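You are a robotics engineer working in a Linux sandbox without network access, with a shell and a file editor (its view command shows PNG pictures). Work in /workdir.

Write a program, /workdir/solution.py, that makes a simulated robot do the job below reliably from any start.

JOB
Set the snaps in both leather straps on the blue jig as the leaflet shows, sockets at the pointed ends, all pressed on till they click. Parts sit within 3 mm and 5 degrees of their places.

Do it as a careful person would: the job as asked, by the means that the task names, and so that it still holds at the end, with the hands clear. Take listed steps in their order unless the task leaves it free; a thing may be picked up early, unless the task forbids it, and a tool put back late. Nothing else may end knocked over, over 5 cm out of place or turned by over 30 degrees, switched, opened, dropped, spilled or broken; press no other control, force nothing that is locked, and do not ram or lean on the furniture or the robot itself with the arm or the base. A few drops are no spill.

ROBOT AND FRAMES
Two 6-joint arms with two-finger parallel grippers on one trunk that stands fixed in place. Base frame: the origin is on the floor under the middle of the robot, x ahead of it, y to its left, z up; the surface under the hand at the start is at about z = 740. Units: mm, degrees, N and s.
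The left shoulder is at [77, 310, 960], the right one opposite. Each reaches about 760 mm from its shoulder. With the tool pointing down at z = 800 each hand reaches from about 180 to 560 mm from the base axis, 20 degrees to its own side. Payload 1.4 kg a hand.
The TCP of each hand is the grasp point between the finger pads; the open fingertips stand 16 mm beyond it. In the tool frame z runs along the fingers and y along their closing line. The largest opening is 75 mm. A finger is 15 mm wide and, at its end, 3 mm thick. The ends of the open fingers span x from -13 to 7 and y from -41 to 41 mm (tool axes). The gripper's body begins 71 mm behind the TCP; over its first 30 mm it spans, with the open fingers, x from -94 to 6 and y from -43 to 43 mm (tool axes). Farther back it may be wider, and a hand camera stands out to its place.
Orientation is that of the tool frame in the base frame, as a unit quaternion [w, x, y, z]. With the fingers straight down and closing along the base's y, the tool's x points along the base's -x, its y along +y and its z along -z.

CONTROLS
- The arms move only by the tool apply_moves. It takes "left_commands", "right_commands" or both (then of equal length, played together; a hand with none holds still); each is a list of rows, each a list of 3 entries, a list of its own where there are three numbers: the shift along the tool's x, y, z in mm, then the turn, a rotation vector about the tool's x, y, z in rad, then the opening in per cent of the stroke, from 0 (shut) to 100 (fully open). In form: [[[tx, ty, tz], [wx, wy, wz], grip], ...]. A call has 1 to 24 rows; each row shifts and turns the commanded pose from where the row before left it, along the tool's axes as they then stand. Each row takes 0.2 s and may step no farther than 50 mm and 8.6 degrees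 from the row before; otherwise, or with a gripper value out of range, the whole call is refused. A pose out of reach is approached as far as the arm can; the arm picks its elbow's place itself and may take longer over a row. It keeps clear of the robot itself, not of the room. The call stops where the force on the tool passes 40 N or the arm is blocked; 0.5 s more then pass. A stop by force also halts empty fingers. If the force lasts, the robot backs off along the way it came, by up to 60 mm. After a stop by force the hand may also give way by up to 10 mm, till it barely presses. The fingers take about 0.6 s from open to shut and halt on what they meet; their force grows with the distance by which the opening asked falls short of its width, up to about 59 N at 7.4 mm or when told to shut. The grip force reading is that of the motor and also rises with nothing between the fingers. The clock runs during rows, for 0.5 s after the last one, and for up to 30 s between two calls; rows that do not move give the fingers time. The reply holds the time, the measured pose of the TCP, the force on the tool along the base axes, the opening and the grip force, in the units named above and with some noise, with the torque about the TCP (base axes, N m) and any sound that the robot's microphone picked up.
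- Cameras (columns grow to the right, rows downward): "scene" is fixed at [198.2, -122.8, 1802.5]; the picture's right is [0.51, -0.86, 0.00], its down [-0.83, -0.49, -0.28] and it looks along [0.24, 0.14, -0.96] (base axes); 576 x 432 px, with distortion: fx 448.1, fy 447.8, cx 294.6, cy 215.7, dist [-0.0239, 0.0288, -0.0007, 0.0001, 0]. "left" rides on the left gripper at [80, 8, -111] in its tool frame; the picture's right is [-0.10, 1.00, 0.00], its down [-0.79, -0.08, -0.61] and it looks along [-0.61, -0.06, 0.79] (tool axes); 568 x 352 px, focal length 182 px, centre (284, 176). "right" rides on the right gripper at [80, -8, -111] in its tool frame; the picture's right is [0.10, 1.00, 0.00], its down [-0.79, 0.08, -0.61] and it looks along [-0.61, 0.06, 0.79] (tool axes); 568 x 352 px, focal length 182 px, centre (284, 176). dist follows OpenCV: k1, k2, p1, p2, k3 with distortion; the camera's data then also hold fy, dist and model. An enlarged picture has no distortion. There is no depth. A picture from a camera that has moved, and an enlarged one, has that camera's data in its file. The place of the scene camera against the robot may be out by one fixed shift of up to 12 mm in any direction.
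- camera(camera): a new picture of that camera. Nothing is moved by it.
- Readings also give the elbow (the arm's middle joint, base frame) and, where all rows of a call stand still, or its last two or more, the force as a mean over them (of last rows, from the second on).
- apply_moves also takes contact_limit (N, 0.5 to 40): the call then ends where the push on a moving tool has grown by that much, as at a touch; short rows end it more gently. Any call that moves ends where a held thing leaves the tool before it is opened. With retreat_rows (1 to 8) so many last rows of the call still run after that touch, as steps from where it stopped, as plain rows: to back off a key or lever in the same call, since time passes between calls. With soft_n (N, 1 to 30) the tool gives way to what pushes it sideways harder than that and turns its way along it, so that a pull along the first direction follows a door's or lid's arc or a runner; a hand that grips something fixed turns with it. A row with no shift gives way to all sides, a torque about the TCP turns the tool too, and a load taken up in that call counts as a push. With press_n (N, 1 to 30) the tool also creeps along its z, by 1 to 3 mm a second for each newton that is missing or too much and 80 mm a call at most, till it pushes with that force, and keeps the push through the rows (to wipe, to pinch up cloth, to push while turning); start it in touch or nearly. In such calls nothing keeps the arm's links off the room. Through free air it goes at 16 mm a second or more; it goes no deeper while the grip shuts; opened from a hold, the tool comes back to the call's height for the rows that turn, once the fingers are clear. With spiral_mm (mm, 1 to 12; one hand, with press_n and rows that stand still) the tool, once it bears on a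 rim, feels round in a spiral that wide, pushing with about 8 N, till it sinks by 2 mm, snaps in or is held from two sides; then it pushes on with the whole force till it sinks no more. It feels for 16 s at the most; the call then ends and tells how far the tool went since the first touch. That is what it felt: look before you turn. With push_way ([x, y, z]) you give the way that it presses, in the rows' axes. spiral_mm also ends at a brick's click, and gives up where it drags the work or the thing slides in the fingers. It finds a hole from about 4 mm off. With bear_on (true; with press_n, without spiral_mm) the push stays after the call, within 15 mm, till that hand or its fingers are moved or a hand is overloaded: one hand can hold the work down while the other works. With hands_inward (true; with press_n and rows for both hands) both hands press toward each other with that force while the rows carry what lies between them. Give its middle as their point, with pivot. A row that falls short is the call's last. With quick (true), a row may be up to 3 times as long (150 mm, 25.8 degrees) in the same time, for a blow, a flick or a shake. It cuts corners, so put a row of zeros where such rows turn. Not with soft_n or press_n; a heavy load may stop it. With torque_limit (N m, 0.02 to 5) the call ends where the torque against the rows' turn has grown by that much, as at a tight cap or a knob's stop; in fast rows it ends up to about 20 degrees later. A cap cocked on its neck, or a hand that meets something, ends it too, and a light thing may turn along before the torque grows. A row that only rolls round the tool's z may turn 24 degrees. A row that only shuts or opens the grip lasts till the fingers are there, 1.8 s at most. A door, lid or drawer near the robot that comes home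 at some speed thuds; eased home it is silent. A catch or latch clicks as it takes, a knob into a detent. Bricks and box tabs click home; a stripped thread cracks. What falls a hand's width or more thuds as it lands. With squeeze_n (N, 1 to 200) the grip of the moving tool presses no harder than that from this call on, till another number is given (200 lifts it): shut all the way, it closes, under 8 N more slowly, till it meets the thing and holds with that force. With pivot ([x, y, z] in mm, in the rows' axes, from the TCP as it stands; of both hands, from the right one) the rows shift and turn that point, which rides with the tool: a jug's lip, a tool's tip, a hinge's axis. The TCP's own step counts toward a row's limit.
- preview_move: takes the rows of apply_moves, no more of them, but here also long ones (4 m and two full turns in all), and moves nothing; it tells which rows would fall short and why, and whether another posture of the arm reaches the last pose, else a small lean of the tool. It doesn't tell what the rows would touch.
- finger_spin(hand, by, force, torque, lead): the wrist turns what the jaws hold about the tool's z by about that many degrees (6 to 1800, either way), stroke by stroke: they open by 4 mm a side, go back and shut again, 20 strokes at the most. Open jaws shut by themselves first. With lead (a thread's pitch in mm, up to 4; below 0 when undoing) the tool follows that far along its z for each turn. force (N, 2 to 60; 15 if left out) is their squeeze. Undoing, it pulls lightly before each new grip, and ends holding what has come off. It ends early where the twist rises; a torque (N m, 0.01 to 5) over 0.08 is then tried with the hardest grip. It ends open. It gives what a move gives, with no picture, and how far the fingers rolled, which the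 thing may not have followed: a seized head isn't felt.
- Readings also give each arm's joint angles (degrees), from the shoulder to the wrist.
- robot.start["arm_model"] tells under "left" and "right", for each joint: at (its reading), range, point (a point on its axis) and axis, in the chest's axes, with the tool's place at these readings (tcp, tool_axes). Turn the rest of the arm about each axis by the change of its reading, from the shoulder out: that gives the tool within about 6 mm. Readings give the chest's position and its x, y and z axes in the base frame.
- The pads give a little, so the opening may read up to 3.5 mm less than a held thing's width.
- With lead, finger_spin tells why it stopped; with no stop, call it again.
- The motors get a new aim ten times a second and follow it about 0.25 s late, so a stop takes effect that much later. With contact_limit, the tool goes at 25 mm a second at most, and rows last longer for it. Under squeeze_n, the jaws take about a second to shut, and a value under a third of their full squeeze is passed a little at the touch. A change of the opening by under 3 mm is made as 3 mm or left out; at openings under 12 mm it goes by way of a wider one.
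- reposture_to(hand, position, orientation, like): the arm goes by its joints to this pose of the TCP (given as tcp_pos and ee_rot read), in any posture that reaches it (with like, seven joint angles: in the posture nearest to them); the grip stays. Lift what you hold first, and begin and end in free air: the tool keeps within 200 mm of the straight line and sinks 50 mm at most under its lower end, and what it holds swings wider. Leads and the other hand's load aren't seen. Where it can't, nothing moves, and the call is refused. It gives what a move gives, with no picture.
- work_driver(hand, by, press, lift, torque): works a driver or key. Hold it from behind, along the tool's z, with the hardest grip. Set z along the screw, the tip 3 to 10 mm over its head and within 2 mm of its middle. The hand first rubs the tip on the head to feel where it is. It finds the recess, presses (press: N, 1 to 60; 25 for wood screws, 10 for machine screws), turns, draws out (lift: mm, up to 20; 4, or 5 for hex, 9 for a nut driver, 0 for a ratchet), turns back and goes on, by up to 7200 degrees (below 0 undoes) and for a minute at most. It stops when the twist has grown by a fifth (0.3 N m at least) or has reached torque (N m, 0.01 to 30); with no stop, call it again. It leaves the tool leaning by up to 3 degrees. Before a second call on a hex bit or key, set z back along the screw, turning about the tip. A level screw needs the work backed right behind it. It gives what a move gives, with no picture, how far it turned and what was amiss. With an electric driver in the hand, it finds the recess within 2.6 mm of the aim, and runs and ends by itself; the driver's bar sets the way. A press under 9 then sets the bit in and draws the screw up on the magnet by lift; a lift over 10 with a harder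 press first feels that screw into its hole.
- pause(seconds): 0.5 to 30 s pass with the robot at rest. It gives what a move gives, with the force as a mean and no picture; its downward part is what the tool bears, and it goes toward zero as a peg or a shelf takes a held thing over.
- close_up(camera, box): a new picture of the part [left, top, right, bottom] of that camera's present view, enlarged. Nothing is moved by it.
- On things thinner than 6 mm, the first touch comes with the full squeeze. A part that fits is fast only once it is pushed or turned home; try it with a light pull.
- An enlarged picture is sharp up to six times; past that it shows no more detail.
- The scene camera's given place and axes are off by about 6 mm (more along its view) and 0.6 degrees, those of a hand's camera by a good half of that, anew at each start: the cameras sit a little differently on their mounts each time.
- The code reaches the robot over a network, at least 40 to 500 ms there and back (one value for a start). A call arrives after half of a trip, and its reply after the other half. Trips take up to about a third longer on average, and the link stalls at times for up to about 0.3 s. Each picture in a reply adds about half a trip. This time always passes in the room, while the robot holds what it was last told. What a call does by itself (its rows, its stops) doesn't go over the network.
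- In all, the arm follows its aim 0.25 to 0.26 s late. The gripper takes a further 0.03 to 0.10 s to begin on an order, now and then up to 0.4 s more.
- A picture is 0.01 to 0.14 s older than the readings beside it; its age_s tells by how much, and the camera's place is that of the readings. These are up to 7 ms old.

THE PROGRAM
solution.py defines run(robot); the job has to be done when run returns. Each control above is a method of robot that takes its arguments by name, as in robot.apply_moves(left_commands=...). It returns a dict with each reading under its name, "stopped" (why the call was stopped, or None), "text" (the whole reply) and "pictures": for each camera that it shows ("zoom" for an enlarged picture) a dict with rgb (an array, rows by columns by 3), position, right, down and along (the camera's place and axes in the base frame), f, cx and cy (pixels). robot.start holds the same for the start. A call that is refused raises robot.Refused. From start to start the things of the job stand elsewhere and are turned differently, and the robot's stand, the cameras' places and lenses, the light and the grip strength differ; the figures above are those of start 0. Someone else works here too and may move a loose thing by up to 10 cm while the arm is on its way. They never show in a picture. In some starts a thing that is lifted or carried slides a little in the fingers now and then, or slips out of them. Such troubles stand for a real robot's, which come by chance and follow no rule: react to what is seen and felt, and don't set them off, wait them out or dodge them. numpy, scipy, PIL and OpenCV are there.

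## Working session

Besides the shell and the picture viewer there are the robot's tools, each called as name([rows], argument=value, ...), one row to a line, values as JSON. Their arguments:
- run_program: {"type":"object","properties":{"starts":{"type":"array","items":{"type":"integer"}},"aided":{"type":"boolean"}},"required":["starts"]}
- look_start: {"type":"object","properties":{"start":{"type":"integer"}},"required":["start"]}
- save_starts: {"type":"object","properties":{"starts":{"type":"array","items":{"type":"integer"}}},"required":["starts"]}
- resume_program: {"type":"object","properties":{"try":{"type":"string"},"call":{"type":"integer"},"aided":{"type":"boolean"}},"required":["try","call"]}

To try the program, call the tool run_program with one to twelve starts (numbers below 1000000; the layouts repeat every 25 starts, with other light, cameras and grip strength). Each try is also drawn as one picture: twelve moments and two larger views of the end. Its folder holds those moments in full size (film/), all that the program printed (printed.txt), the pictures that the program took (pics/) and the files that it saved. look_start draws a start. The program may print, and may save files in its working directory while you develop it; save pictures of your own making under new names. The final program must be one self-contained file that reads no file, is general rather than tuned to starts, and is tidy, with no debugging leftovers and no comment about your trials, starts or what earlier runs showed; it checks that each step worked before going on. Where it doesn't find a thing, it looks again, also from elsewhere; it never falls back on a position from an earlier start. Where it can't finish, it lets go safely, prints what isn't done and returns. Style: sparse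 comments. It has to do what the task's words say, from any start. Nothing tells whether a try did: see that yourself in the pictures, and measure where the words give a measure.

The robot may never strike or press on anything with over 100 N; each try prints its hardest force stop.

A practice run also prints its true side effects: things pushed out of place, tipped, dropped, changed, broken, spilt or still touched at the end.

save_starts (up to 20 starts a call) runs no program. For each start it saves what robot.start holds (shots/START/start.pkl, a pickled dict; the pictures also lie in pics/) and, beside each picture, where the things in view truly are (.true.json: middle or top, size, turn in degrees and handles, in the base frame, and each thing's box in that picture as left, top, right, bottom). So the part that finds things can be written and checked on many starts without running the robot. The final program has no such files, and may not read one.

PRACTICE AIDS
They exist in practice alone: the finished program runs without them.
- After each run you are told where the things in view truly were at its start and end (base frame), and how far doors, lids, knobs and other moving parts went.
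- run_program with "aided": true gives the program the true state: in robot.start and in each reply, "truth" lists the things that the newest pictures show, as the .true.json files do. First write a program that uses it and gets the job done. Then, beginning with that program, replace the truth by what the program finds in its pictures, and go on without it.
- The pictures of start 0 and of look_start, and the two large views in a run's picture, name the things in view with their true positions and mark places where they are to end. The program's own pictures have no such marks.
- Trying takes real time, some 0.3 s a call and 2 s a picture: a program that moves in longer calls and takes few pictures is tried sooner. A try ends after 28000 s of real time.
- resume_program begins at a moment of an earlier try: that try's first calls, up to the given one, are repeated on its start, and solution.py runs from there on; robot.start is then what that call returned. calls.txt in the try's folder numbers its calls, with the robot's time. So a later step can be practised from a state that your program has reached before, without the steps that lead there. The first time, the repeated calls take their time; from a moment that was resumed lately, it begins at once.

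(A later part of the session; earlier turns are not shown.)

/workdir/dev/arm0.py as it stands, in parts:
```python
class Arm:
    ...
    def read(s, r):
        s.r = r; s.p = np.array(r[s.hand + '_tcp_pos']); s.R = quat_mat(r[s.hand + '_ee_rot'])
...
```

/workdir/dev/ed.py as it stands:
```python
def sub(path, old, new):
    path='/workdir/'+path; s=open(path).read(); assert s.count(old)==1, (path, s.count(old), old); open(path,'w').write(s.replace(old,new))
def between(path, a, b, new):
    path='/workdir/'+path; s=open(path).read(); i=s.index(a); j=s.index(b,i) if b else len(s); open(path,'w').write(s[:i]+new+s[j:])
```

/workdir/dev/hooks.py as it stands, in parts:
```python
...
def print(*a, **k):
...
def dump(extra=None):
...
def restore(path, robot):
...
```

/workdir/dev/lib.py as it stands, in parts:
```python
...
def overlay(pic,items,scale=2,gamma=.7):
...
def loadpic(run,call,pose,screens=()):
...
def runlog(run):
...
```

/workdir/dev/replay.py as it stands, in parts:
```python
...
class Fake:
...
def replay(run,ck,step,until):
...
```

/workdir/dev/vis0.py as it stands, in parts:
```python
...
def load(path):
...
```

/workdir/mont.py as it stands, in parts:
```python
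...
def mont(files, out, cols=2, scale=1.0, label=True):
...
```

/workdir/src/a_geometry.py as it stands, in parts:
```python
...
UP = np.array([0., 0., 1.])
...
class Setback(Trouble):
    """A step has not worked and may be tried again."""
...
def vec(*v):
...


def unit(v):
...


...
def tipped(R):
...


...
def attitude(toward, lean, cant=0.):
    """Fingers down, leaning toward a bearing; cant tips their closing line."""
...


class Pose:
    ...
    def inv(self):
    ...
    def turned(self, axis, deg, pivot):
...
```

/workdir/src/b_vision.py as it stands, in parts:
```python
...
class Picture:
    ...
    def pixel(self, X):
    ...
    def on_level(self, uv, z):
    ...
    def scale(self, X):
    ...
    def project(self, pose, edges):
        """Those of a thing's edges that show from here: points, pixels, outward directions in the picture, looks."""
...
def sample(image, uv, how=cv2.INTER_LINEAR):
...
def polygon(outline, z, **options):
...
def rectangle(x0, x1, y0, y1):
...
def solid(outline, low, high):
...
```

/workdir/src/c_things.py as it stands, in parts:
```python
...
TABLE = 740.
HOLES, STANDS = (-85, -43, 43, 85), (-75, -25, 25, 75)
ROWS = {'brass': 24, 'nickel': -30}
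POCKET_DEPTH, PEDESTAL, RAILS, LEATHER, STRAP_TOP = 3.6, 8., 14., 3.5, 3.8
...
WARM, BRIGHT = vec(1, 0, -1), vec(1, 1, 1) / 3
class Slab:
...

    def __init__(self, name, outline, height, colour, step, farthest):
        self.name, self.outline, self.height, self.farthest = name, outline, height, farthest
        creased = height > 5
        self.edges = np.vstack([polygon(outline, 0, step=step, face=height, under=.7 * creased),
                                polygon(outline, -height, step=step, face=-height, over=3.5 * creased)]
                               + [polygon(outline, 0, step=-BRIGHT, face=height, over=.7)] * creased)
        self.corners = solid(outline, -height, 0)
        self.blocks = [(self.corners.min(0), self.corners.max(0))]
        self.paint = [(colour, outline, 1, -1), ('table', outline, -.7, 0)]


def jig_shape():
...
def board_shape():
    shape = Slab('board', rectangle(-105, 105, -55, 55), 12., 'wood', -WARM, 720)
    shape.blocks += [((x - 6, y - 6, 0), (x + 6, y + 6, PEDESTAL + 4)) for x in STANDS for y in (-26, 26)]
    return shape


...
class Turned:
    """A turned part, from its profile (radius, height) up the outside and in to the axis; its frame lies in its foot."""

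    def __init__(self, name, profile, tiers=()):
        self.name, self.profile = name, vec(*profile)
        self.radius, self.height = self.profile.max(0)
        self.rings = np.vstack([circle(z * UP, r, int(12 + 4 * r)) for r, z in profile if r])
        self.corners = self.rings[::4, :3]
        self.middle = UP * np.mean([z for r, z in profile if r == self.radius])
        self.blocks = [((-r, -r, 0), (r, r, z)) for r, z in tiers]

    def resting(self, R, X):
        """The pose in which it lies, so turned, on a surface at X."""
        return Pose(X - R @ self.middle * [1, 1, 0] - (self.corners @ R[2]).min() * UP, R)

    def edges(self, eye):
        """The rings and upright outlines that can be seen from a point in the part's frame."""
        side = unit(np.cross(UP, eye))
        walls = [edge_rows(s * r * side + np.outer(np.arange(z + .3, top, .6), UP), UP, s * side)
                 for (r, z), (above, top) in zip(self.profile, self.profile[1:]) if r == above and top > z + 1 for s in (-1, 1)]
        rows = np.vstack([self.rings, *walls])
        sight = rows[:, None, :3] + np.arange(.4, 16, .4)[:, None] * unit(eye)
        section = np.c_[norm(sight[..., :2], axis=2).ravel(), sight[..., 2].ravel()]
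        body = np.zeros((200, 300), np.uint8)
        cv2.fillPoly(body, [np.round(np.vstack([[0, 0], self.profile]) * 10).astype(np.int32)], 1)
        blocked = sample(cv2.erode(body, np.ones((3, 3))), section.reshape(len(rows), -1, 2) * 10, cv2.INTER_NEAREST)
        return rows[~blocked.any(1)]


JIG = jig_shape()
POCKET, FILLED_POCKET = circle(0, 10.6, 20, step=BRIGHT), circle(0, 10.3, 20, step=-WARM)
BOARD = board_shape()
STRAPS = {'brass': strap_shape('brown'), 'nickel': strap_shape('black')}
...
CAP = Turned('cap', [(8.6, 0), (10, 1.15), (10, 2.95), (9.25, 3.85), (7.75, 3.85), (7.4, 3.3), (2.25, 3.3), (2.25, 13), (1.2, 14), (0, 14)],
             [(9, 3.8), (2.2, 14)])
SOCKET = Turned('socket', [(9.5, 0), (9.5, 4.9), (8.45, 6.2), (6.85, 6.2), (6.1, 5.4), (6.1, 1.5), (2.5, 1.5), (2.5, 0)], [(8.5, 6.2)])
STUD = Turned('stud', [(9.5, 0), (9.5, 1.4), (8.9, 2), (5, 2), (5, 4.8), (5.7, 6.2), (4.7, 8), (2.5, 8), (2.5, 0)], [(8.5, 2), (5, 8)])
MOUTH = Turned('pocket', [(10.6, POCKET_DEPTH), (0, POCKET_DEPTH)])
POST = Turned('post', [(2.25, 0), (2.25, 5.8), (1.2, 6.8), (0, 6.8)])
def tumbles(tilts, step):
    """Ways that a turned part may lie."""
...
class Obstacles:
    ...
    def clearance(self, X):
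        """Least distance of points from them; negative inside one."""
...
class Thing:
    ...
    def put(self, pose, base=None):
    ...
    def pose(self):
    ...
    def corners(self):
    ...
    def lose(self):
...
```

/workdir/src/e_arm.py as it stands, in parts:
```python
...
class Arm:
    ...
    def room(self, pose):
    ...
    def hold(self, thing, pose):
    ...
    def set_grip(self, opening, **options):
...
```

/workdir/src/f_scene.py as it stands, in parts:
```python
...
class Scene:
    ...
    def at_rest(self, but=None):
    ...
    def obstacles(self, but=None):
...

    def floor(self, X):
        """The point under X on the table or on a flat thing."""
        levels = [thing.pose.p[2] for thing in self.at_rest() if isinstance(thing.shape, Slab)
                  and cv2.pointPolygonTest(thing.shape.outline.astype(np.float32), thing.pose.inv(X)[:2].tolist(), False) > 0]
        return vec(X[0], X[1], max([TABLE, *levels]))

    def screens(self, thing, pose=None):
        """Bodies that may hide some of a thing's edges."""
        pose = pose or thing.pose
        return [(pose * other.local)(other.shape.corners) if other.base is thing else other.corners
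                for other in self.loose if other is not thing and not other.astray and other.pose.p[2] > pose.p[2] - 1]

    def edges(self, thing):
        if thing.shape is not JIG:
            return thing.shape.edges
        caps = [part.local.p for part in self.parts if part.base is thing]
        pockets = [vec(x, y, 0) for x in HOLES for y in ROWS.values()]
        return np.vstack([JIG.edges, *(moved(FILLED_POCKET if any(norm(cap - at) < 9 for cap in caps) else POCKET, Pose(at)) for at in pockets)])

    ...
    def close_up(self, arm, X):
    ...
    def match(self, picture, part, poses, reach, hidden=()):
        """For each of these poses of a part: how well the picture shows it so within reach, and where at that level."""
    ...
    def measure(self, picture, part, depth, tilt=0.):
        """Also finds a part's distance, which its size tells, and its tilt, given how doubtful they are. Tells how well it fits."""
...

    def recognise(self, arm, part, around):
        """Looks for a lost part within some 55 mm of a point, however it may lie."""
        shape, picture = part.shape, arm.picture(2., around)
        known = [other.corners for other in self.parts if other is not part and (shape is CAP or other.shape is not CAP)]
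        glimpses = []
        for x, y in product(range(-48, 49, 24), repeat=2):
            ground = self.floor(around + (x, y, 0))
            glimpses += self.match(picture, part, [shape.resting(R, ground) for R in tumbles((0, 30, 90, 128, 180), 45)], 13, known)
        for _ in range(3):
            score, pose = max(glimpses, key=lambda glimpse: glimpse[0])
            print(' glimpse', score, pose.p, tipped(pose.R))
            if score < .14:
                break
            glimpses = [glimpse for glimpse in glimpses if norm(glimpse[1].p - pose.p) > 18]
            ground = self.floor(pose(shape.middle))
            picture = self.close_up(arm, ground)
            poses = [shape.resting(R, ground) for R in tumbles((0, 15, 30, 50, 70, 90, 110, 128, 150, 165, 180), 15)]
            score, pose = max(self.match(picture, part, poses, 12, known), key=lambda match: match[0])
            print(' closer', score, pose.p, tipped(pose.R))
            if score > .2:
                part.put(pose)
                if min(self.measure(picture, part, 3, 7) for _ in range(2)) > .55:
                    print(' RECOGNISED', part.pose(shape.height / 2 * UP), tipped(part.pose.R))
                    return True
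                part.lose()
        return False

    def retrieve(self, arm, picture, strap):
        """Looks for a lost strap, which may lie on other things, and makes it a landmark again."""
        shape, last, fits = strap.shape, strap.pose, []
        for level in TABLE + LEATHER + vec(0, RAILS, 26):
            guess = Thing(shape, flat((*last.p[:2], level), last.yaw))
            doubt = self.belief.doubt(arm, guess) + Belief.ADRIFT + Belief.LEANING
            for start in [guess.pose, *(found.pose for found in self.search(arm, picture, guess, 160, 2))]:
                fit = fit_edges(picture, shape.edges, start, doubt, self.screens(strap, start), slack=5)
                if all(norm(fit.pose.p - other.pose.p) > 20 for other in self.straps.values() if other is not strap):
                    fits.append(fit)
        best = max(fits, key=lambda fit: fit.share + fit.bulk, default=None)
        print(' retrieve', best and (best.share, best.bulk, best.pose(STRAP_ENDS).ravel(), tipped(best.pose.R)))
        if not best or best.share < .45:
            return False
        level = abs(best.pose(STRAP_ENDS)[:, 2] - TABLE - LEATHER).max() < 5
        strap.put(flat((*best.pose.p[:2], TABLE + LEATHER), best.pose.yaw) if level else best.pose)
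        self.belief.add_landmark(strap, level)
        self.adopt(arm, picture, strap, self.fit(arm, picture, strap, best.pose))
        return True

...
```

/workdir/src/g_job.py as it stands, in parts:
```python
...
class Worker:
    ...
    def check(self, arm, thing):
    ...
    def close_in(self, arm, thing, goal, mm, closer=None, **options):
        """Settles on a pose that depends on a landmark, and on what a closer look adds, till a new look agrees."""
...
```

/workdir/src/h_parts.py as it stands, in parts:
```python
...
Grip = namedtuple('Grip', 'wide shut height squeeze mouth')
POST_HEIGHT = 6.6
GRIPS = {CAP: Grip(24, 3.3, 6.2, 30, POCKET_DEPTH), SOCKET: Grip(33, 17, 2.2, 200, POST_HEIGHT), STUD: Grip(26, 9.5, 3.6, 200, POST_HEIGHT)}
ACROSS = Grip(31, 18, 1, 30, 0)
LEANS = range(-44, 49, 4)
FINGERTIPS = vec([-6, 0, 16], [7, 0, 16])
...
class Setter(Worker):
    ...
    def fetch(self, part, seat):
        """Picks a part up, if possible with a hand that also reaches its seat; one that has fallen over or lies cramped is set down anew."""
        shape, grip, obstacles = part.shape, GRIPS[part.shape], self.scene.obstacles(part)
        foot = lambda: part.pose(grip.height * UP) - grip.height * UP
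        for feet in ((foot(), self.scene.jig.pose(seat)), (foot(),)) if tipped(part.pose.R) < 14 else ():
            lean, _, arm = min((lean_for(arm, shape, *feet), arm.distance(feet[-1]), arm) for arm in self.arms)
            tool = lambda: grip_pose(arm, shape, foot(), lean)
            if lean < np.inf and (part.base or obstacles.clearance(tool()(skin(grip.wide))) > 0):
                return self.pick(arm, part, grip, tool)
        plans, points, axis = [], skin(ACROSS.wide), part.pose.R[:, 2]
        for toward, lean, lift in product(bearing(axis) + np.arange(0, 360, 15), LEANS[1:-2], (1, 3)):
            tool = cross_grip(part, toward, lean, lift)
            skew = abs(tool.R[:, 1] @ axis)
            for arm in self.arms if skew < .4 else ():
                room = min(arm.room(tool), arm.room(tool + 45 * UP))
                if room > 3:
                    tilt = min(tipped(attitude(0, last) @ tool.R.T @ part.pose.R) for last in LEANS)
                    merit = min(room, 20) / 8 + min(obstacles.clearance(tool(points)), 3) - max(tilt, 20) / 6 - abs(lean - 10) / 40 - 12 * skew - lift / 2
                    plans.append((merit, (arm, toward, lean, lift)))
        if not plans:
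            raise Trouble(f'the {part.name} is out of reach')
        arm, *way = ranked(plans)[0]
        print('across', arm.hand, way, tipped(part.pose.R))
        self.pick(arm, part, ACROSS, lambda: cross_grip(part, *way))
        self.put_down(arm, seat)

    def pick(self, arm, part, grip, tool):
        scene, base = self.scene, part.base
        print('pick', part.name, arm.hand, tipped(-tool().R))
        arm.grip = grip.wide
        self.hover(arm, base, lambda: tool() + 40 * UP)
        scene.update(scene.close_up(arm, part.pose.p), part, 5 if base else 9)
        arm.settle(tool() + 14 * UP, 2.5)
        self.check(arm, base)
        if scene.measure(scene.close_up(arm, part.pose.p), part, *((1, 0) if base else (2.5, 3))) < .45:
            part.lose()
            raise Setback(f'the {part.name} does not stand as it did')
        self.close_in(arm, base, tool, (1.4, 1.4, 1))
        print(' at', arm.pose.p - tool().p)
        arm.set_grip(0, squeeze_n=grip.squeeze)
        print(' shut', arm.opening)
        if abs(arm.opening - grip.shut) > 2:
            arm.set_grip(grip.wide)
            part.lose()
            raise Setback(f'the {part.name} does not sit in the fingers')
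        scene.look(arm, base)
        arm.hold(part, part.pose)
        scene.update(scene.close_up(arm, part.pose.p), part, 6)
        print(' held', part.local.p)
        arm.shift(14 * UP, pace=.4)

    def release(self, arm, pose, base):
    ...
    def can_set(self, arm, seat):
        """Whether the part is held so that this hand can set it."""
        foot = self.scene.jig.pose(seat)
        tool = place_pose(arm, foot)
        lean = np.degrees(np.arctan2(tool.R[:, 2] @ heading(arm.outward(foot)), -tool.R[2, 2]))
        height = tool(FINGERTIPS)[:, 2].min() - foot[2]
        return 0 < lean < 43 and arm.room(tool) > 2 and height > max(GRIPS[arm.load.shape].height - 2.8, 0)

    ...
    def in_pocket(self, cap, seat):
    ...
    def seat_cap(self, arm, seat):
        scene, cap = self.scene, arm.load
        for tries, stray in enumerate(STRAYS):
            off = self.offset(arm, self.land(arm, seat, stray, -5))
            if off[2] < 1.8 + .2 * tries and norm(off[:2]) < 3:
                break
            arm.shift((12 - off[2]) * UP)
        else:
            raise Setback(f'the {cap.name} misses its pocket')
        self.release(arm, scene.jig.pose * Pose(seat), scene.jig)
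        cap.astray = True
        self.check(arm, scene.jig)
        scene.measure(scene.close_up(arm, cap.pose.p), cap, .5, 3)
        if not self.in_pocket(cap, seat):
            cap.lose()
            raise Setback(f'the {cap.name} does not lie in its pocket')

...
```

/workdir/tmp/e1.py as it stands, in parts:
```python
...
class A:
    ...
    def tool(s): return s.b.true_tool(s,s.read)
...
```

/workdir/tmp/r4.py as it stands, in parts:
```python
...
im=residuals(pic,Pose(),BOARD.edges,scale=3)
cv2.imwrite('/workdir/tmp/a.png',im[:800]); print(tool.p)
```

```bash
cd /workdir && python3 - <<'EOF'
exec(open('/workdir/dev/ed.py').read())
sub('src/c_things.py', """    def __init__(self, name, outline, height, colour, step, farthest):
        self.name, self.outline, self.height, self.farthest = name, outline, height, farthest
        creased = height > 5
        self.edges = np.vstack([polygon(outline, 0, step=step, face=height, under=.7 * creased),
                                polygon(outline, -height, step=step, face=-height, over=3.5 * creased)]""", """    def __init__(self, name, outline, height, colour, step, farthest, bevel=0.):
        self.name, self.outline, self.height, self.farthest = name, outline, height, farthest
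        creased, contour = height > 5, outline - bevel * np.sign(outline)
        self.edges = np.vstack([polygon(contour, 0, step=step, face=height, under=.7 * creased),
                                polygon(contour, -height, step=step, face=-height, over=3.5 * creased)]""")
sub('src/c_things.py', "'wood', -WARM, 720)", "'wood', -WARM, 720, bevel=.5)")
sub('src/h_parts.py', "GRIPS = {CAP: Grip(24, 3.3, 6.2, 30, POCKET_DEPTH), SOCKET: Grip(33, 17, 2.2, 200, POST_HEIGHT), STUD: Grip(26, 9.5, 3.6, 200, POST_HEIGHT)}",
 "GRIPS = {CAP: Grip(24, 3.3, 6.8, 30, POCKET_DEPTH), SOCKET: Grip(33, 17, 2.4, 200, POST_HEIGHT), STUD: Grip(26, 9.5, 4.1, 200, POST_HEIGHT)}")
sub('src/h_parts.py', """        self.close_in(arm, base, tool, (1.4, 1.4, 1))
        print(' at', arm.pose.p - tool().p)
        arm.set_grip(0, squeeze_n=grip.squeeze)
        print(' shut', arm.opening)
        if abs(arm.opening - grip.shut) > 2:
            arm.set_grip(grip.wide)
            part.lose()""", """        for lift in (0, 1.2, 2.4):
            self.close_in(arm, base, lambda: tool() + lift * UP, (1.4, 1.4, 1))
            print(' at', arm.pose.p - tool().p)
            arm.set_grip(0, squeeze_n=grip.squeeze)
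            print(' shut', arm.opening)
            shut = arm.opening
            if abs(shut - grip.shut) < 2 or grip is ACROSS and shut > 2:
                break
            arm.set_grip(grip.wide)
            if shut < grip.shut or lift > 2:
                part.lose()
XX""")
sub('src/h_parts.py', """XX
            raise Setback(f'the {part.name} does not sit in the fingers')""", """                raise Setback(f'the {part.name} does not sit in the fingers')""")
sub('src/h_parts.py', """        height = tool(FINGERTIPS)[:, 2].min() - foot[2]
        return 0 < lean < 43 and arm.room(tool) > 2 and height > max(GRIPS[arm.load.shape].height - 2.8, 0)""",
"""        return 0 < lean < 43 and arm.room(tool) > 2 and tool(FINGERTIPS)[:, 2].min() > foot[2]""")
EOF
cat > dev/bench_drop.py <<'EOF'
exec(open('/workdir/dev/replay.py').read())
def samples():
    for run in sorted(glob.glob('/workdir/runs/029_start*')):
        D=runlog(run)
        for s in D['extra']:
            job=restore(f"{run}/ck_{s['ck']}.pkl",Fake.__new__(Fake).__class__ and type('R',(),dict(start=None,Refused=Exception))())
            arm=job.arms[s['arm']]; part=job.scene.parts[s['part']]
            P=[loadpic(run,c,Pose(p,R),arm.corners) for c,p,R in s['pics']]
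            yield run[-7:]+':%d'%s['ck'],job,arm,part,s,P
EOF
cat > tmp/r7.py <<'EOF'
exec(open('/workdir/dev/bench_drop.py').read())
ims=[]
for name,job,arm,part,s,P in samples():
    im=overlay(P[1],[],1); uv=P[1].pixel(s['C']).round().astype(int); uv=np.clip(uv,80,[568-80,352-80]); im=im[uv[1]-80:uv[1]+80,uv[0]-80:uv[0]+80].copy()
    cv2.putText(im,name[3:]+' %s'%s['tilt'],(2,12),0,.4,(0,255,255)); ims.append(im)
mont(ims[::2],'/workdir/tmp/a.png',11,1)
EOF
python3 tmp/r7.py
```

```text
(no output)
```

View /workdir/tmp/a.png

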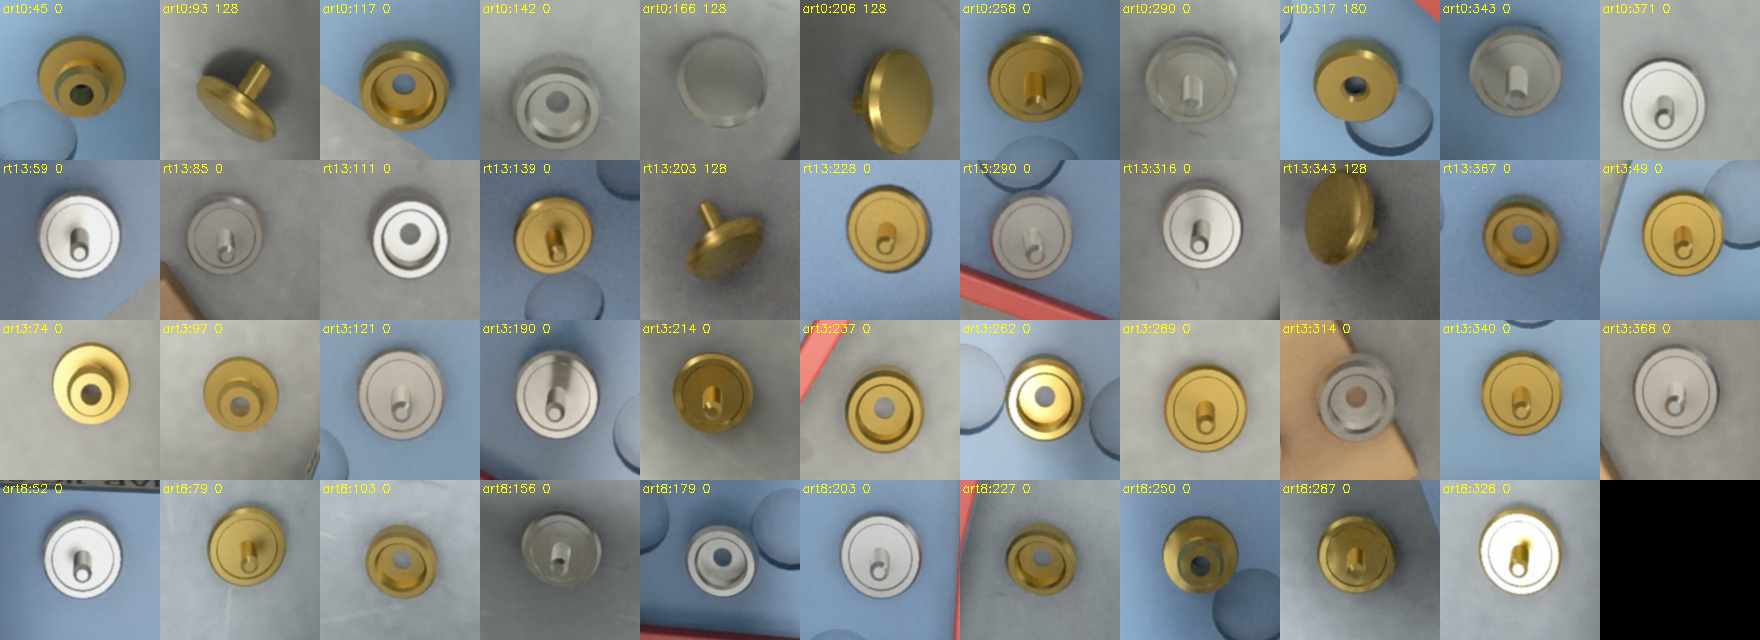

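```bash
cd /workdir && cat > tmp/r8.py <<'EOF'
exec(open('/workdir/dev/bench_drop.py').read())
Scene.match=_match
LIE={CAP:(0,128),STUD:(0,128,180),SOCKET:(0,90,180)}
rows=[]
for name,job,arm,part,s,P in samples():
    sc=job.scene; shape=part.shape; pic=P[0]; t0=time.time()
    known=[o.corners for o in sc.parts if o is not part]; G=[]
    for x,y in product((-40,0,40),repeat=2):
        ground=sc.floor(s['around']+(x,y,0)); poses=[shape.resting(R,ground) for R in tumbles(LIE[shape],40)]
        for sco,p in sc.match(pic,part,poses,21,known):
            G.append((sco,len(shape.edges(p.inv(pic.pose.p))),p))
    uvt=pic.pixel(s['C']); near=lambda p: norm(pic.pixel(p(shape.height/2*UP))-uvt)/pic.scale(s['C'])<9
    T=max([g for g in G if near(g[2])],key=lambda g:g[0],default=(0,0,Pose()))
    far=lambda p: norm(pic.pixel(p(shape.height/2*UP))-uvt)/pic.scale(s['C'])>18
    F=sorted([g for g in G if far(g[2])],key=lambda g:-g[0]); keep=[]
    for g in F:
        if g[0]>T[0] and all(norm(g[2].p-k[2].p)>15 for k in keep): keep.append(g)
    rows.append((name,part.name,s['tilt'],T,F[0],len(keep)))
    if len(keep) or T[0]<.2: builtins.print(name,part.name,s['tilt'],'true %.2f n%d t%.0f'%(T[0],T[1],tipped(T[2].R)),'false %.2f n%d t%.0f'%(F[0][0],F[0][1],tipped(F[0][2].R)),'rank',len(keep),'%.1fs'%(time.time()-t0))
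builtins.print(np.quantile([r[3][0] for r in rows],[0,.1,.5,.9]),np.quantile([r[4][0] for r in rows],[0,.1,.5,.9,1]))
EOF
python3 tmp/r8.py
```

```text
_start0:166 nickel cap 128 true 0.27 n131 t128 false 0.28 n132 t128 rank 1 0.4s
_start0:170 nickel cap 128 true 0.33 n132 t128 false 0.35 n132 t128 rank 1 0.4s
start13:199 brass cap 128 true 0.26 n132 t128 false 0.27 n133 t128 rank 1 0.4s
start13:203 brass cap 128 true 0.28 n131 t128 false 0.34 n131 t128 rank 1 0.4s
start13:312 nickel cap 0 true 0.27 n132 t128 false 0.27 n131 t128 rank 1 0.4s
_start3:368 nickel cap 0 true 0.34 n140 t128 false 0.36 n131 t128 rank 1 0.3s
[0.26 0.29 0.43 0.53] [0.05 0.12 0.3  0.39 0.48]
```

```bash
cd /workdir && cat > tmp/r9.py <<'EOF'
exec(open('/workdir/dev/bench_drop.py').read())
Scene.match=_match; Scene.measure=_measure; Scene.update=_update
LIE={CAP:[(0,15,30),(110,128,145)],STUD:[(0,15,30),(110,128,145),(165,180)],SOCKET:[(0,15,30),(90,),(150,165,180)]}
def stage2(sc,pic,part,ground,known,reach=10):
    shape=part.shape; out=[]
    for tilts in LIE[shape]:
        sco,pose=max(sc.match(pic,part,[shape.resting(R,ground) for R in tumbles(tilts,18)],reach,known),key=lambda m:m[0])
        try:
            part.put(pose); b=[sc.measure(pic,part,3,7) for _ in range(2)][-1]
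            s2=sc.match(pic,part,[part.pose],.5,known)[0][0]; n=len(shape.edges(part.pose.inv(pic.pose.p)))
            out.append((tipped(part.pose.R),sco,s2,b,n,part.corners[:,2].min()-ground[2]))
        except Setback: out.append((tilts[0],sco,0,0,0,0))
    return out
res=[]
for name,job,arm,part,s,P in samples():
    sc=job.scene; known=[o.corners for o in sc.parts if o is not part]; pic=P[1]
    res.append(('T',name,part.name,s['tilt'],stage2(sc,pic,part,sc.floor(s['C']),known)))
    hide=[Pose(sc.floor(s['C']))(solid(rectangle(-13,13,-13,13),0,16))]
    for X in [sc.jig.pose((x,y,0)) for x in HOLES for y in ROWS.values()]+[b.pose((x,y,8)) for b in sc.boards for x in STANDS for y in (-26,26)]:
        uv=pic.pixel(X)
        if 50<uv[0]<518 and 50<uv[1]<300 and norm((X-s['C'])[:2])>26: res.append(('F',name,part.name,s['tilt'],stage2(sc,pic,part,sc.floor(X),known+hide)))
pickle.dump(res,open('/workdir/tmp/res9.pkl','wb'))
EOF
time python3 tmp/r9.py; cat > tmp/r10.py <<'EOF'
import pickle,numpy as np
res=pickle.load(open('/workdir/tmp/res9.pkl','rb'))
f=lambda o:'t%.0f %.2f>%.2f b%.2f n%d z%.1f'%o
T=[];W=[];F=[]
for k,name,pn,tilt,out in res:
    for o in out: (F if k=='F' else T if abs(o[0]-tilt)<20 else W).append((name,pn,tilt,o))
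q=lambda L,i:np.quantile([x[3][i] for x in L],[0,.05,.5,.95,1]).round(2)
for n,L in (('true',T),('wrong',W),('false',F)): print(n,len(L),'s1',q(L,1),'s2',q(L,2),'bulk',q(L,3),'z',q(L,5))
print('tilt err',np.quantile([abs(x[3][0]-x[2]) for x in T],[.5,.9,1]))
for k,name,pn,tilt,out in res:
    if k=='T' and (tilt>0 or max(out,key=lambda o:o[2])[0]>10 or max(o[2] for o in out)<.3): print(name,pn,tilt,' | '.join(map(f,out)))
print('false');
for x in sorted(F,key=lambda x:-x[3][2]-x[3][3])[:8]: print(x[:3],f(x[3]))
EOF
python3 tmp/r10.py
```

```text
true 85 s1 [0.19 0.3  0.46 0.55 0.56] s2 [0.2  0.33 0.46 0.57 0.59] bulk [0.47 0.7  0.87 0.95 0.98] z [-9.86 -4.51 -0.73  2.06  5.65]
wrong 115 s1 [0.09 0.15 0.37 0.5  0.6 ] s2 [0.   0.16 0.41 0.55 0.62] bulk [0.   0.41 0.79 0.93 1.  ] z [-20.76 -17.37  -8.73   0.     2.92]
false 88 s1 [0.1  0.15 0.19 0.34 0.38] s2 [0.   0.   0.22 0.36 0.38] bulk [0.   0.   0.54 0.71 0.74] z [-10.23  -2.93   1.     8.96  13.9 ]
tilt err [ 0.76746316  2.27906815 19.01527568]
_start0:93 brass cap 128 t15 0.15>0.16 b0.53 n286 z-2.4 | t109 0.26>0.25 b0.56 n145 z-0.2
_start0:97 brass cap 128 t15 0.21>0.20 b0.37 n301 z-0.5 | t128 0.30>0.29 b0.47 n139 z1.9
_start0:121 brass socket 0 t1 0.51>0.54 b0.92 n262 z-0.9 | t88 0.22>0.24 b0.67 n140 z-8.5 | t154 0.53>0.58 b1.00 n131 z-7.1
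_start0:166 nickel cap 128 t0 0.14>0.00 b0.00 n0 z0.0 | t139 0.30>0.34 b0.86 n133 z-1.6
_start0:170 nickel cap 128 t30 0.15>0.16 b0.41 n302 z2.1 | t132 0.33>0.35 b0.69 n132 z5.7
_start0:206 brass cap 128 t30 0.15>0.16 b0.35 n300 z0.2 | t129 0.35>0.46 b0.93 n172 z0.1
_start0:210 brass cap 128 t30 0.17>0.18 b0.41 n302 z-5.0 | t128 0.39>0.45 b0.87 n140 z3.8
_start0:262 brass cap 0 t1 0.45>0.46 b0.86 n301 z-0.0 | t145 0.42>0.50 b0.92 n132 z-15.3
_start0:317 brass socket 180 t1 0.31>0.31 b0.56 n261 z-0.7 | t90 0.24>0.33 b0.72 n141 z-11.0 | t179 0.56>0.59 b0.90 n125 z-2.7
_start0:321 brass socket 180 t0 0.27>0.27 b0.52 n262 z-0.2 | t108 0.17>0.32 b0.65 n148 z-17.9 | t174 0.48>0.49 b0.78 n125 z-9.9
start13:135 brass cap 0 t0 0.45>0.45 b0.90 n300 z-1.0 | t124 0.44>0.47 b0.73 n132 z-8.4
start13:199 brass cap 128 t0 0.11>0.00 b0.00 n0 z0.0 | t138 0.19>0.23 b0.68 n176 z-4.5
start13:203 brass cap 128 t0 0.09>0.00 b0.00 n0 z0.0 | t144 0.19>0.20 b0.65 n173 z-7.3
start13:339 brass cap 128 t3 0.24>0.25 b0.61 n301 z2.9 | t130 0.38>0.44 b0.83 n132 z0.3
start13:343 brass cap 128 t30 0.15>0.15 b0.50 n301 z0.8 | t129 0.41>0.44 b0.93 n166 z-2.2
start13:362 brass socket 0 t1 0.50>0.53 b0.93 n261 z-1.1 | t100 0.30>0.42 b0.77 n145 z-10.0 | t147 0.50>0.57 b0.88 n130 z-8.9
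start13:367 brass socket 0 t2 0.55>0.58 b0.91 n263 z-1.8 | t91 0.27>0.30 b0.69 n141 z-10.0 | t151 0.60>0.62 b0.95 n130 z-5.0
_start3:74 brass stud 0 t1 0.41>0.46 b0.86 n236 z0.9 | t145 0.37>0.49 b0.91 n112 z-19.6 | t178 0.41>0.45 b0.85 n109 z-16.9
_start3:97 brass stud 0 t1 0.48>0.50 b0.95 n234 z-0.2 | t137 0.36>0.50 b0.88 n110 z-11.0 | t177 0.38>0.50 b0.91 n109 z-8.2
_start3:186 nickel cap 0 t0 0.41>0.39 b0.87 n301 z-1.9 | t143 0.35>0.39 b0.78 n134 z-17.2
_start3:214 brass cap 0 t2 0.42>0.45 b0.90 n301 z2.1 | t135 0.41>0.45 b0.83 n132 z-7.1
_start3:258 brass socket 0 t2 0.53>0.55 b0.94 n262 z-0.7 | t98 0.25>0.39 b0.74 n145 z-9.0 | t149 0.50>0.55 b0.88 n131 z-4.6
_start3:336 brass cap 0 t1 0.47>0.49 b0.90 n299 z-0.8 | t123 0.46>0.49 b0.77 n132 z-8.4
_start8:75 brass cap 0 t1 0.39>0.42 b0.85 n298 z3.1 | t131 0.40>0.42 b0.79 n132 z-5.1
_start8:103 brass socket 0 t2 0.50>0.53 b0.92 n262 z-0.1 | t101 0.26>0.38 b0.77 n145 z-8.3 | t151 0.55>0.55 b0.95 n132 z-2.5
_start8:223 brass socket 0 t2 0.46>0.49 b0.91 n260 z-1.2 | t95 0.28>0.37 b0.77 n145 z-9.9 | t144 0.42>0.49 b0.88 n129 z-10.2
_start8:250 brass stud 0 t1 0.47>0.48 b0.97 n235 z-0.3 | t142 0.37>0.50 b0.91 n112 z-13.6 | t177 0.38>0.49 b0.93 n112 z-12.4
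_start8:287 brass cap 0 t1 0.41>0.41 b0.85 n301 z-1.5 | t142 0.44>0.41 b0.71 n132 z-9.5
_start8:328 brass cap 0 t0 0.46>0.44 b0.81 n300 z-2.5 | t151 0.44>0.46 b0.80 n132 z-4.0
false
('start13:228', 'brass cap', 0) t139 0.38>0.38 b0.71 n132 z1.1
('_start0:262', 'brass cap', 0) t143 0.33>0.38 b0.70 n132 z2.5
('_start8:203', 'nickel cap', 0) t142 0.32>0.36 b0.72 n132 z0.7
('_start8:52', 'nickel cap', 0) t142 0.34>0.34 b0.74 n132 z3.4
('_start0:166', 'nickel cap', 128) t105 0.30>0.36 b0.71 n140 z-0.9
('start13:139', 'brass cap', 0) t139 0.34>0.35 b0.72 n132 z1.9
('start13:286', 'nickel cap', 0) t115 0.26>0.35 b0.72 n131 z1.2
('_start0:343', 'nickel cap', 0) t114 0.27>0.35 b0.71 n132 z0.2
real	1m1.410s
user	1m1.152s
sys	0m0.396s
```

```bash
cd /workdir && python3 - <<'EOF'
exec(open('/workdir/dev/ed.py').read())
sub('src/c_things.py', """    def __init__(self, name, profile, tiers=()):
        self.name, self.profile = name, vec(*profile)""", """    def __init__(self, name, profile, tiers=(), tilts=()):
        self.name, self.profile, self.tilts = name, vec(*profile), tilts""")
sub('src/c_things.py', '''its frame lies in its foot."""''', '''its frame lies in its foot.

    Tiers (radius, height) are what the hands keep clear of; tilts are those at which it comes to rest.
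    """''')
sub('src/c_things.py', "[(9, 3.8), (2.2, 14)])", "[(9, 3.8), (2.2, 14)], (0, 128))")
sub('src/c_things.py', "(2.5, 1.5), (2.5, 0)], [(8.5, 6.2)])", "(2.5, 1.5), (2.5, 0)], [(8.5, 6.2)], (0, 90, 180))")
sub('src/c_things.py', "(2.5, 8), (2.5, 0)], [(8.5, 2), (5, 8)])", "(2.5, 8), (2.5, 0)],\n              [(8.5, 2), (5, 8)], (0, 128, 180))")
sub('src/c_things.py', "(x + 6, y + 6, PEDESTAL + 4))", "(x + 6, y + 6, PEDESTAL))")
sub('src/c_things.py', "JIG = jig_shape()\n", "JIG = jig_shape()\nPOCKETS = vec(*product(HOLES, ROWS.values(), [0]))\n")
between('src/f_scene.py', "    def floor(", "    def screens(", '''    def floor(self, X):
        """The point under X on the table or on a flat thing."""
        levels = [TABLE]
        for thing in self.at_rest():
            at = thing.pose.inv(X)[:2]
            sunk = POCKET_DEPTH * (thing is self.jig and norm(POCKETS[:, :2] - at, axis=1).min() < 7)
            levels += [thing.pose.p[2] + high[2] - sunk for low, high in thing.shape.blocks
                       if isinstance(thing.shape, Slab) and all(low[:2] < at) and all(at < high[:2])]
        return vec(X[0], X[1], max(levels))

''')
sub('src/f_scene.py', """        pockets = [vec(x, y, 0) for x in HOLES for y in ROWS.values()]
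""", "")
sub('src/f_scene.py', "Pose(at)) for at in pockets)])", "Pose(at)) for at in POCKETS)])")
between('src/f_scene.py', "    def recognise(", "    def retrieve(", '''    def identify(self, picture, part, ground, reach, tilts, hidden=()):
        """Takes a part to lie near a point in the way that the picture shows best; tells whether it is there."""
        shape = part.shape

        def best(turns, ground, reach):
            matches = self.match(picture, part, [shape.resting(R, ground) for R in turns], reach, hidden)
            return max(matches, key=lambda match: (match[0] - .1) * (1.5 if tipped(match[1].R) < 45 else 1))

        score, pose = best(tumbles(tilts, 18), ground, reach)
        ground = vec(*pose(shape.middle)[:2], ground[2])
        score, pose = best([pose.R @ R for R in tumbles((0, 5, 10), 4)], ground, 3)
        red, _, blue = np.median(sample(picture.rgb, picture.pixel(pose(shape.corners * [.7, .7, 1]))), 0) + 8
        print(' identify %.2f' % score, pose.p, '%.0f %.2f' % (tipped(pose.R), blue / red))
        if score < (.26 if tipped(pose.R) < 45 else .22) or blue > 1.3 * red:
            return False
        part.put(pose)
        return True

    def recognise(self, arm, part, around):
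        """Looks for a lost part within some 60 mm of a point, however it may lie."""
        shape, picture = part.shape, arm.picture(2., around)
        known = [other.corners for other in self.parts if other is not part and (shape is CAP or other.shape is not CAP)]
        glimpses = []
        for x, y in product((-40, 0, 40), repeat=2):
            ground = self.floor(around + (x, y, 0))
            glimpses += self.match(picture, part, [shape.resting(R, ground) for R in tumbles(shape.tilts, 40)], 21, known)
        tilts = {np.clip(tilt + more, 0, 180) for tilt in shape.tilts for more in (-15, 0, 15)} | {30}
        for _ in range(4):
            score, pose = max(glimpses, key=lambda glimpse: glimpse[0], default=(0, None))
            if score < .18:
                break
            uv = picture.pixel(pose(shape.middle))
            glimpses = [glimpse for glimpse in glimpses if norm(picture.pixel(glimpse[1].p) - uv) > 18 * picture.scale(pose.p)]
            levels = self.floor(pose.p)[2], TABLE + JIG.height + STRAP_TOP, TABLE + JIG.height, TABLE + BOARD.height
            grounds = [self.floor(picture.on_level(uv, level + shape.middle[2])) for level in (*levels, TABLE)]
            ground = min(grounds, key=lambda ground: norm(picture.pixel(ground + shape.middle) - uv))
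            print(' glimpse %.2f' % score, ground, tipped(pose.R))
            if self.identify(self.close_up(arm, ground), part, ground, 10, tilts, known):
                return True
        return False

''')
sub('src/h_parts.py', "if tipped(part.pose.R) < 14 else ()", "if tipped(part.pose.R) < (25 if shape is CAP else 14) else ()")
sub('src/h_parts.py', "LEANS[1:-2], (1, 3)):", "LEANS[1:-2], (1, 3, 5)):")
sub('src/h_parts.py', """                if room > 3:
                    tilt = min(tipped(attitude(0, last) @ tool.R.T @ part.pose.R) for last in LEANS)
                    merit = min(room, 20) / 8 + min(obstacles.clearance(tool(points)), 3) - max(tilt, 20) / 6 - abs(lean - 10) / 40 - 12 * skew - lift / 2""",
"""                gap = obstacles.clearance(tool(points)) if room > 3 else -np.inf
                if gap > -1:
                    tilt = min(tipped(attitude(0, last) @ tool.R.T @ part.pose.R) for last in LEANS)
                    merit = min(room, 20) / 8 + min(gap, 3) - max(tilt, 20) / 6 - abs(lean - 10) / 40 - 12 * skew - lift / 2""")
sub('src/h_parts.py', """        arm.hold(part, part.pose)
        scene.update""", """        axis, closing = part.pose.R[:, 2], arm.pose.R[:, 1]
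        arm.hold(part, part.pose.turned(unit(np.cross(closing, axis)), np.degrees(np.arcsin(axis @ closing)), part.pose(grip.height * UP)))
        scene.update""")
sub('src/h_parts.py', """        self.release(arm, scene.jig.pose * Pose(seat), scene.jig)
        cap.astray = True
        self.check(arm, scene.jig)
        scene.measure(scene.close_up(arm, cap.pose.p), cap, .5, 3)
        if not self.in_pocket(cap, seat):
            cap.lose()
            raise""", """        self.release(arm, scene.jig.pose * Pose(seat), None)
        cap.lose()
        self.check(arm, scene.jig)
        ground = scene.jig.pose(seat)
        if not (scene.identify(scene.close_up(arm, ground), cap, ground, 5, (0, 15)) and self.in_pocket(cap, seat)):
            raise""")
EOF
cat > tmp/r9.py <<'EOF'
exec(open('/workdir/dev/bench_drop.py').read())
Scene.match=_match; ims=[]; err=[]; ncl=[]
for name,job,arm,part,s,P in samples():
    sc=job.scene; arm.picture=lambda *a: P[0]; n=[0]; t0=time.time()
    def cu(arm,X):
        n[0]+=1; uv=P[1].pixel(X); return P[1] if 45<uv[0]<523 and 45<uv[1]<307 else P[0]
    sc.close_up=cu
    ok=sc.recognise(arm,part,s['around']); C=part.pose(part.shape.height/2*UP); e=P[1].pixel(C)-P[1].pixel(s['C']); e=norm(e)/P[1].scale(C); ncl.append(n[0])
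    if not ok or e>9 or abs(tipped(part.pose.R)-s['tilt'])>4 or s['tilt'] or abs(C[2]-s['C'][2])>2:
        builtins.print(name,part.name,s['tilt'],ok,'e %.1f dz %.1f tilt %.0f'%(e,C[2]-s['C'][2],tipped(part.pose.R)),n,'%.1fs'%(time.time()-t0))
        pic=P[1]; im=overlay(pic,[(pic.project(part.pose,part.shape.edges(part.pose.inv(pic.pose.p)))[1],(0,0,255))],2); uv=np.clip((2*pic.pixel(s['C'])).astype(int),140,[1136-140,704-140]); im=im[uv[1]-140:uv[1]+140,uv[0]-140:uv[0]+140].copy(); cv2.putText(im,name[3:],(2,12),0,.4,(0,255,255)); ims.append(im)
builtins.print(np.bincount(ncl)); mont(ims,'/workdir/tmp/a.png',6,1)
EOF
python3 tmp/r9.py; grep identify tmp/rp/log.txt | awk '{print $3, $(NF-1), $NF}' | sort -n | head -22 | tr '\n' ';'
```

```text
_start0:93 brass cap 128 True e 5.2 dz 2.0 tilt 109 [1] 0.7s
_start0:97 brass cap 128 True e 3.8 dz -0.6 tilt 131 [1] 0.5s
_start0:146 nickel socket 0 True e 5.3 dz 0.9 tilt 5 [1] 0.7s
_start0:166 nickel cap 128 True e 0.8 dz 0.0 tilt 139 [2] 0.9s
_start0:170 nickel cap 128 True e 1.9 dz -0.3 tilt 133 [2] 0.9s
_start0:206 brass cap 128 True e 4.8 dz -0.6 tilt 128 [1] 0.6s
_start0:210 brass cap 128 True e 5.4 dz -0.6 tilt 128 [1] 0.7s
_start0:317 brass socket 180 True e 1.2 dz 0.3 tilt 180 [1] 0.6s
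_start0:321 brass socket 180 True e 1.2 dz 1.1 tilt 175 [1] 0.6s
start13:111 nickel socket 0 True e 2.6 dz 0.9 tilt 5 [1] 0.6s
start13:199 brass cap 128 False e 55.0 dz 50.3 tilt 0 [3] 1.0s
start13:203 brass cap 128 True e 2.3 dz -0.4 tilt 131 [2] 0.8s
start13:339 brass cap 128 True e 3.3 dz -0.6 tilt 128 [1] 0.7s
start13:343 brass cap 128 True e 3.9 dz -0.6 tilt 128 [1] 0.6s
_start3:262 brass socket 0 True e 1.2 dz 1.3 tilt 5 [1] 0.6s
_start3:314 nickel socket 0 True e 1.0 dz 0.7 tilt 5 [1] 0.7s
[ 0 79  5  1]
0.22 135 0.45;0.27 109 0.45;0.28 124 1.42;0.31 131 0.43;0.33 0 0.89;0.33 139 0.91;0.34 0 0.88;0.34 103 1.59;0.34 106 1.65;0.34 113 1.39;0.34 149 1.64;0.35 0 0.87;0.35 133 0.91;0.36 0 0.84;0.38 116 1.48;0.39 0 0.37;0.39 0 0.87;0.40 0 0.88;0.40 0 0.90;0.40 131 0.38;0.40 5 0.83;0.41 0 0.83;
```

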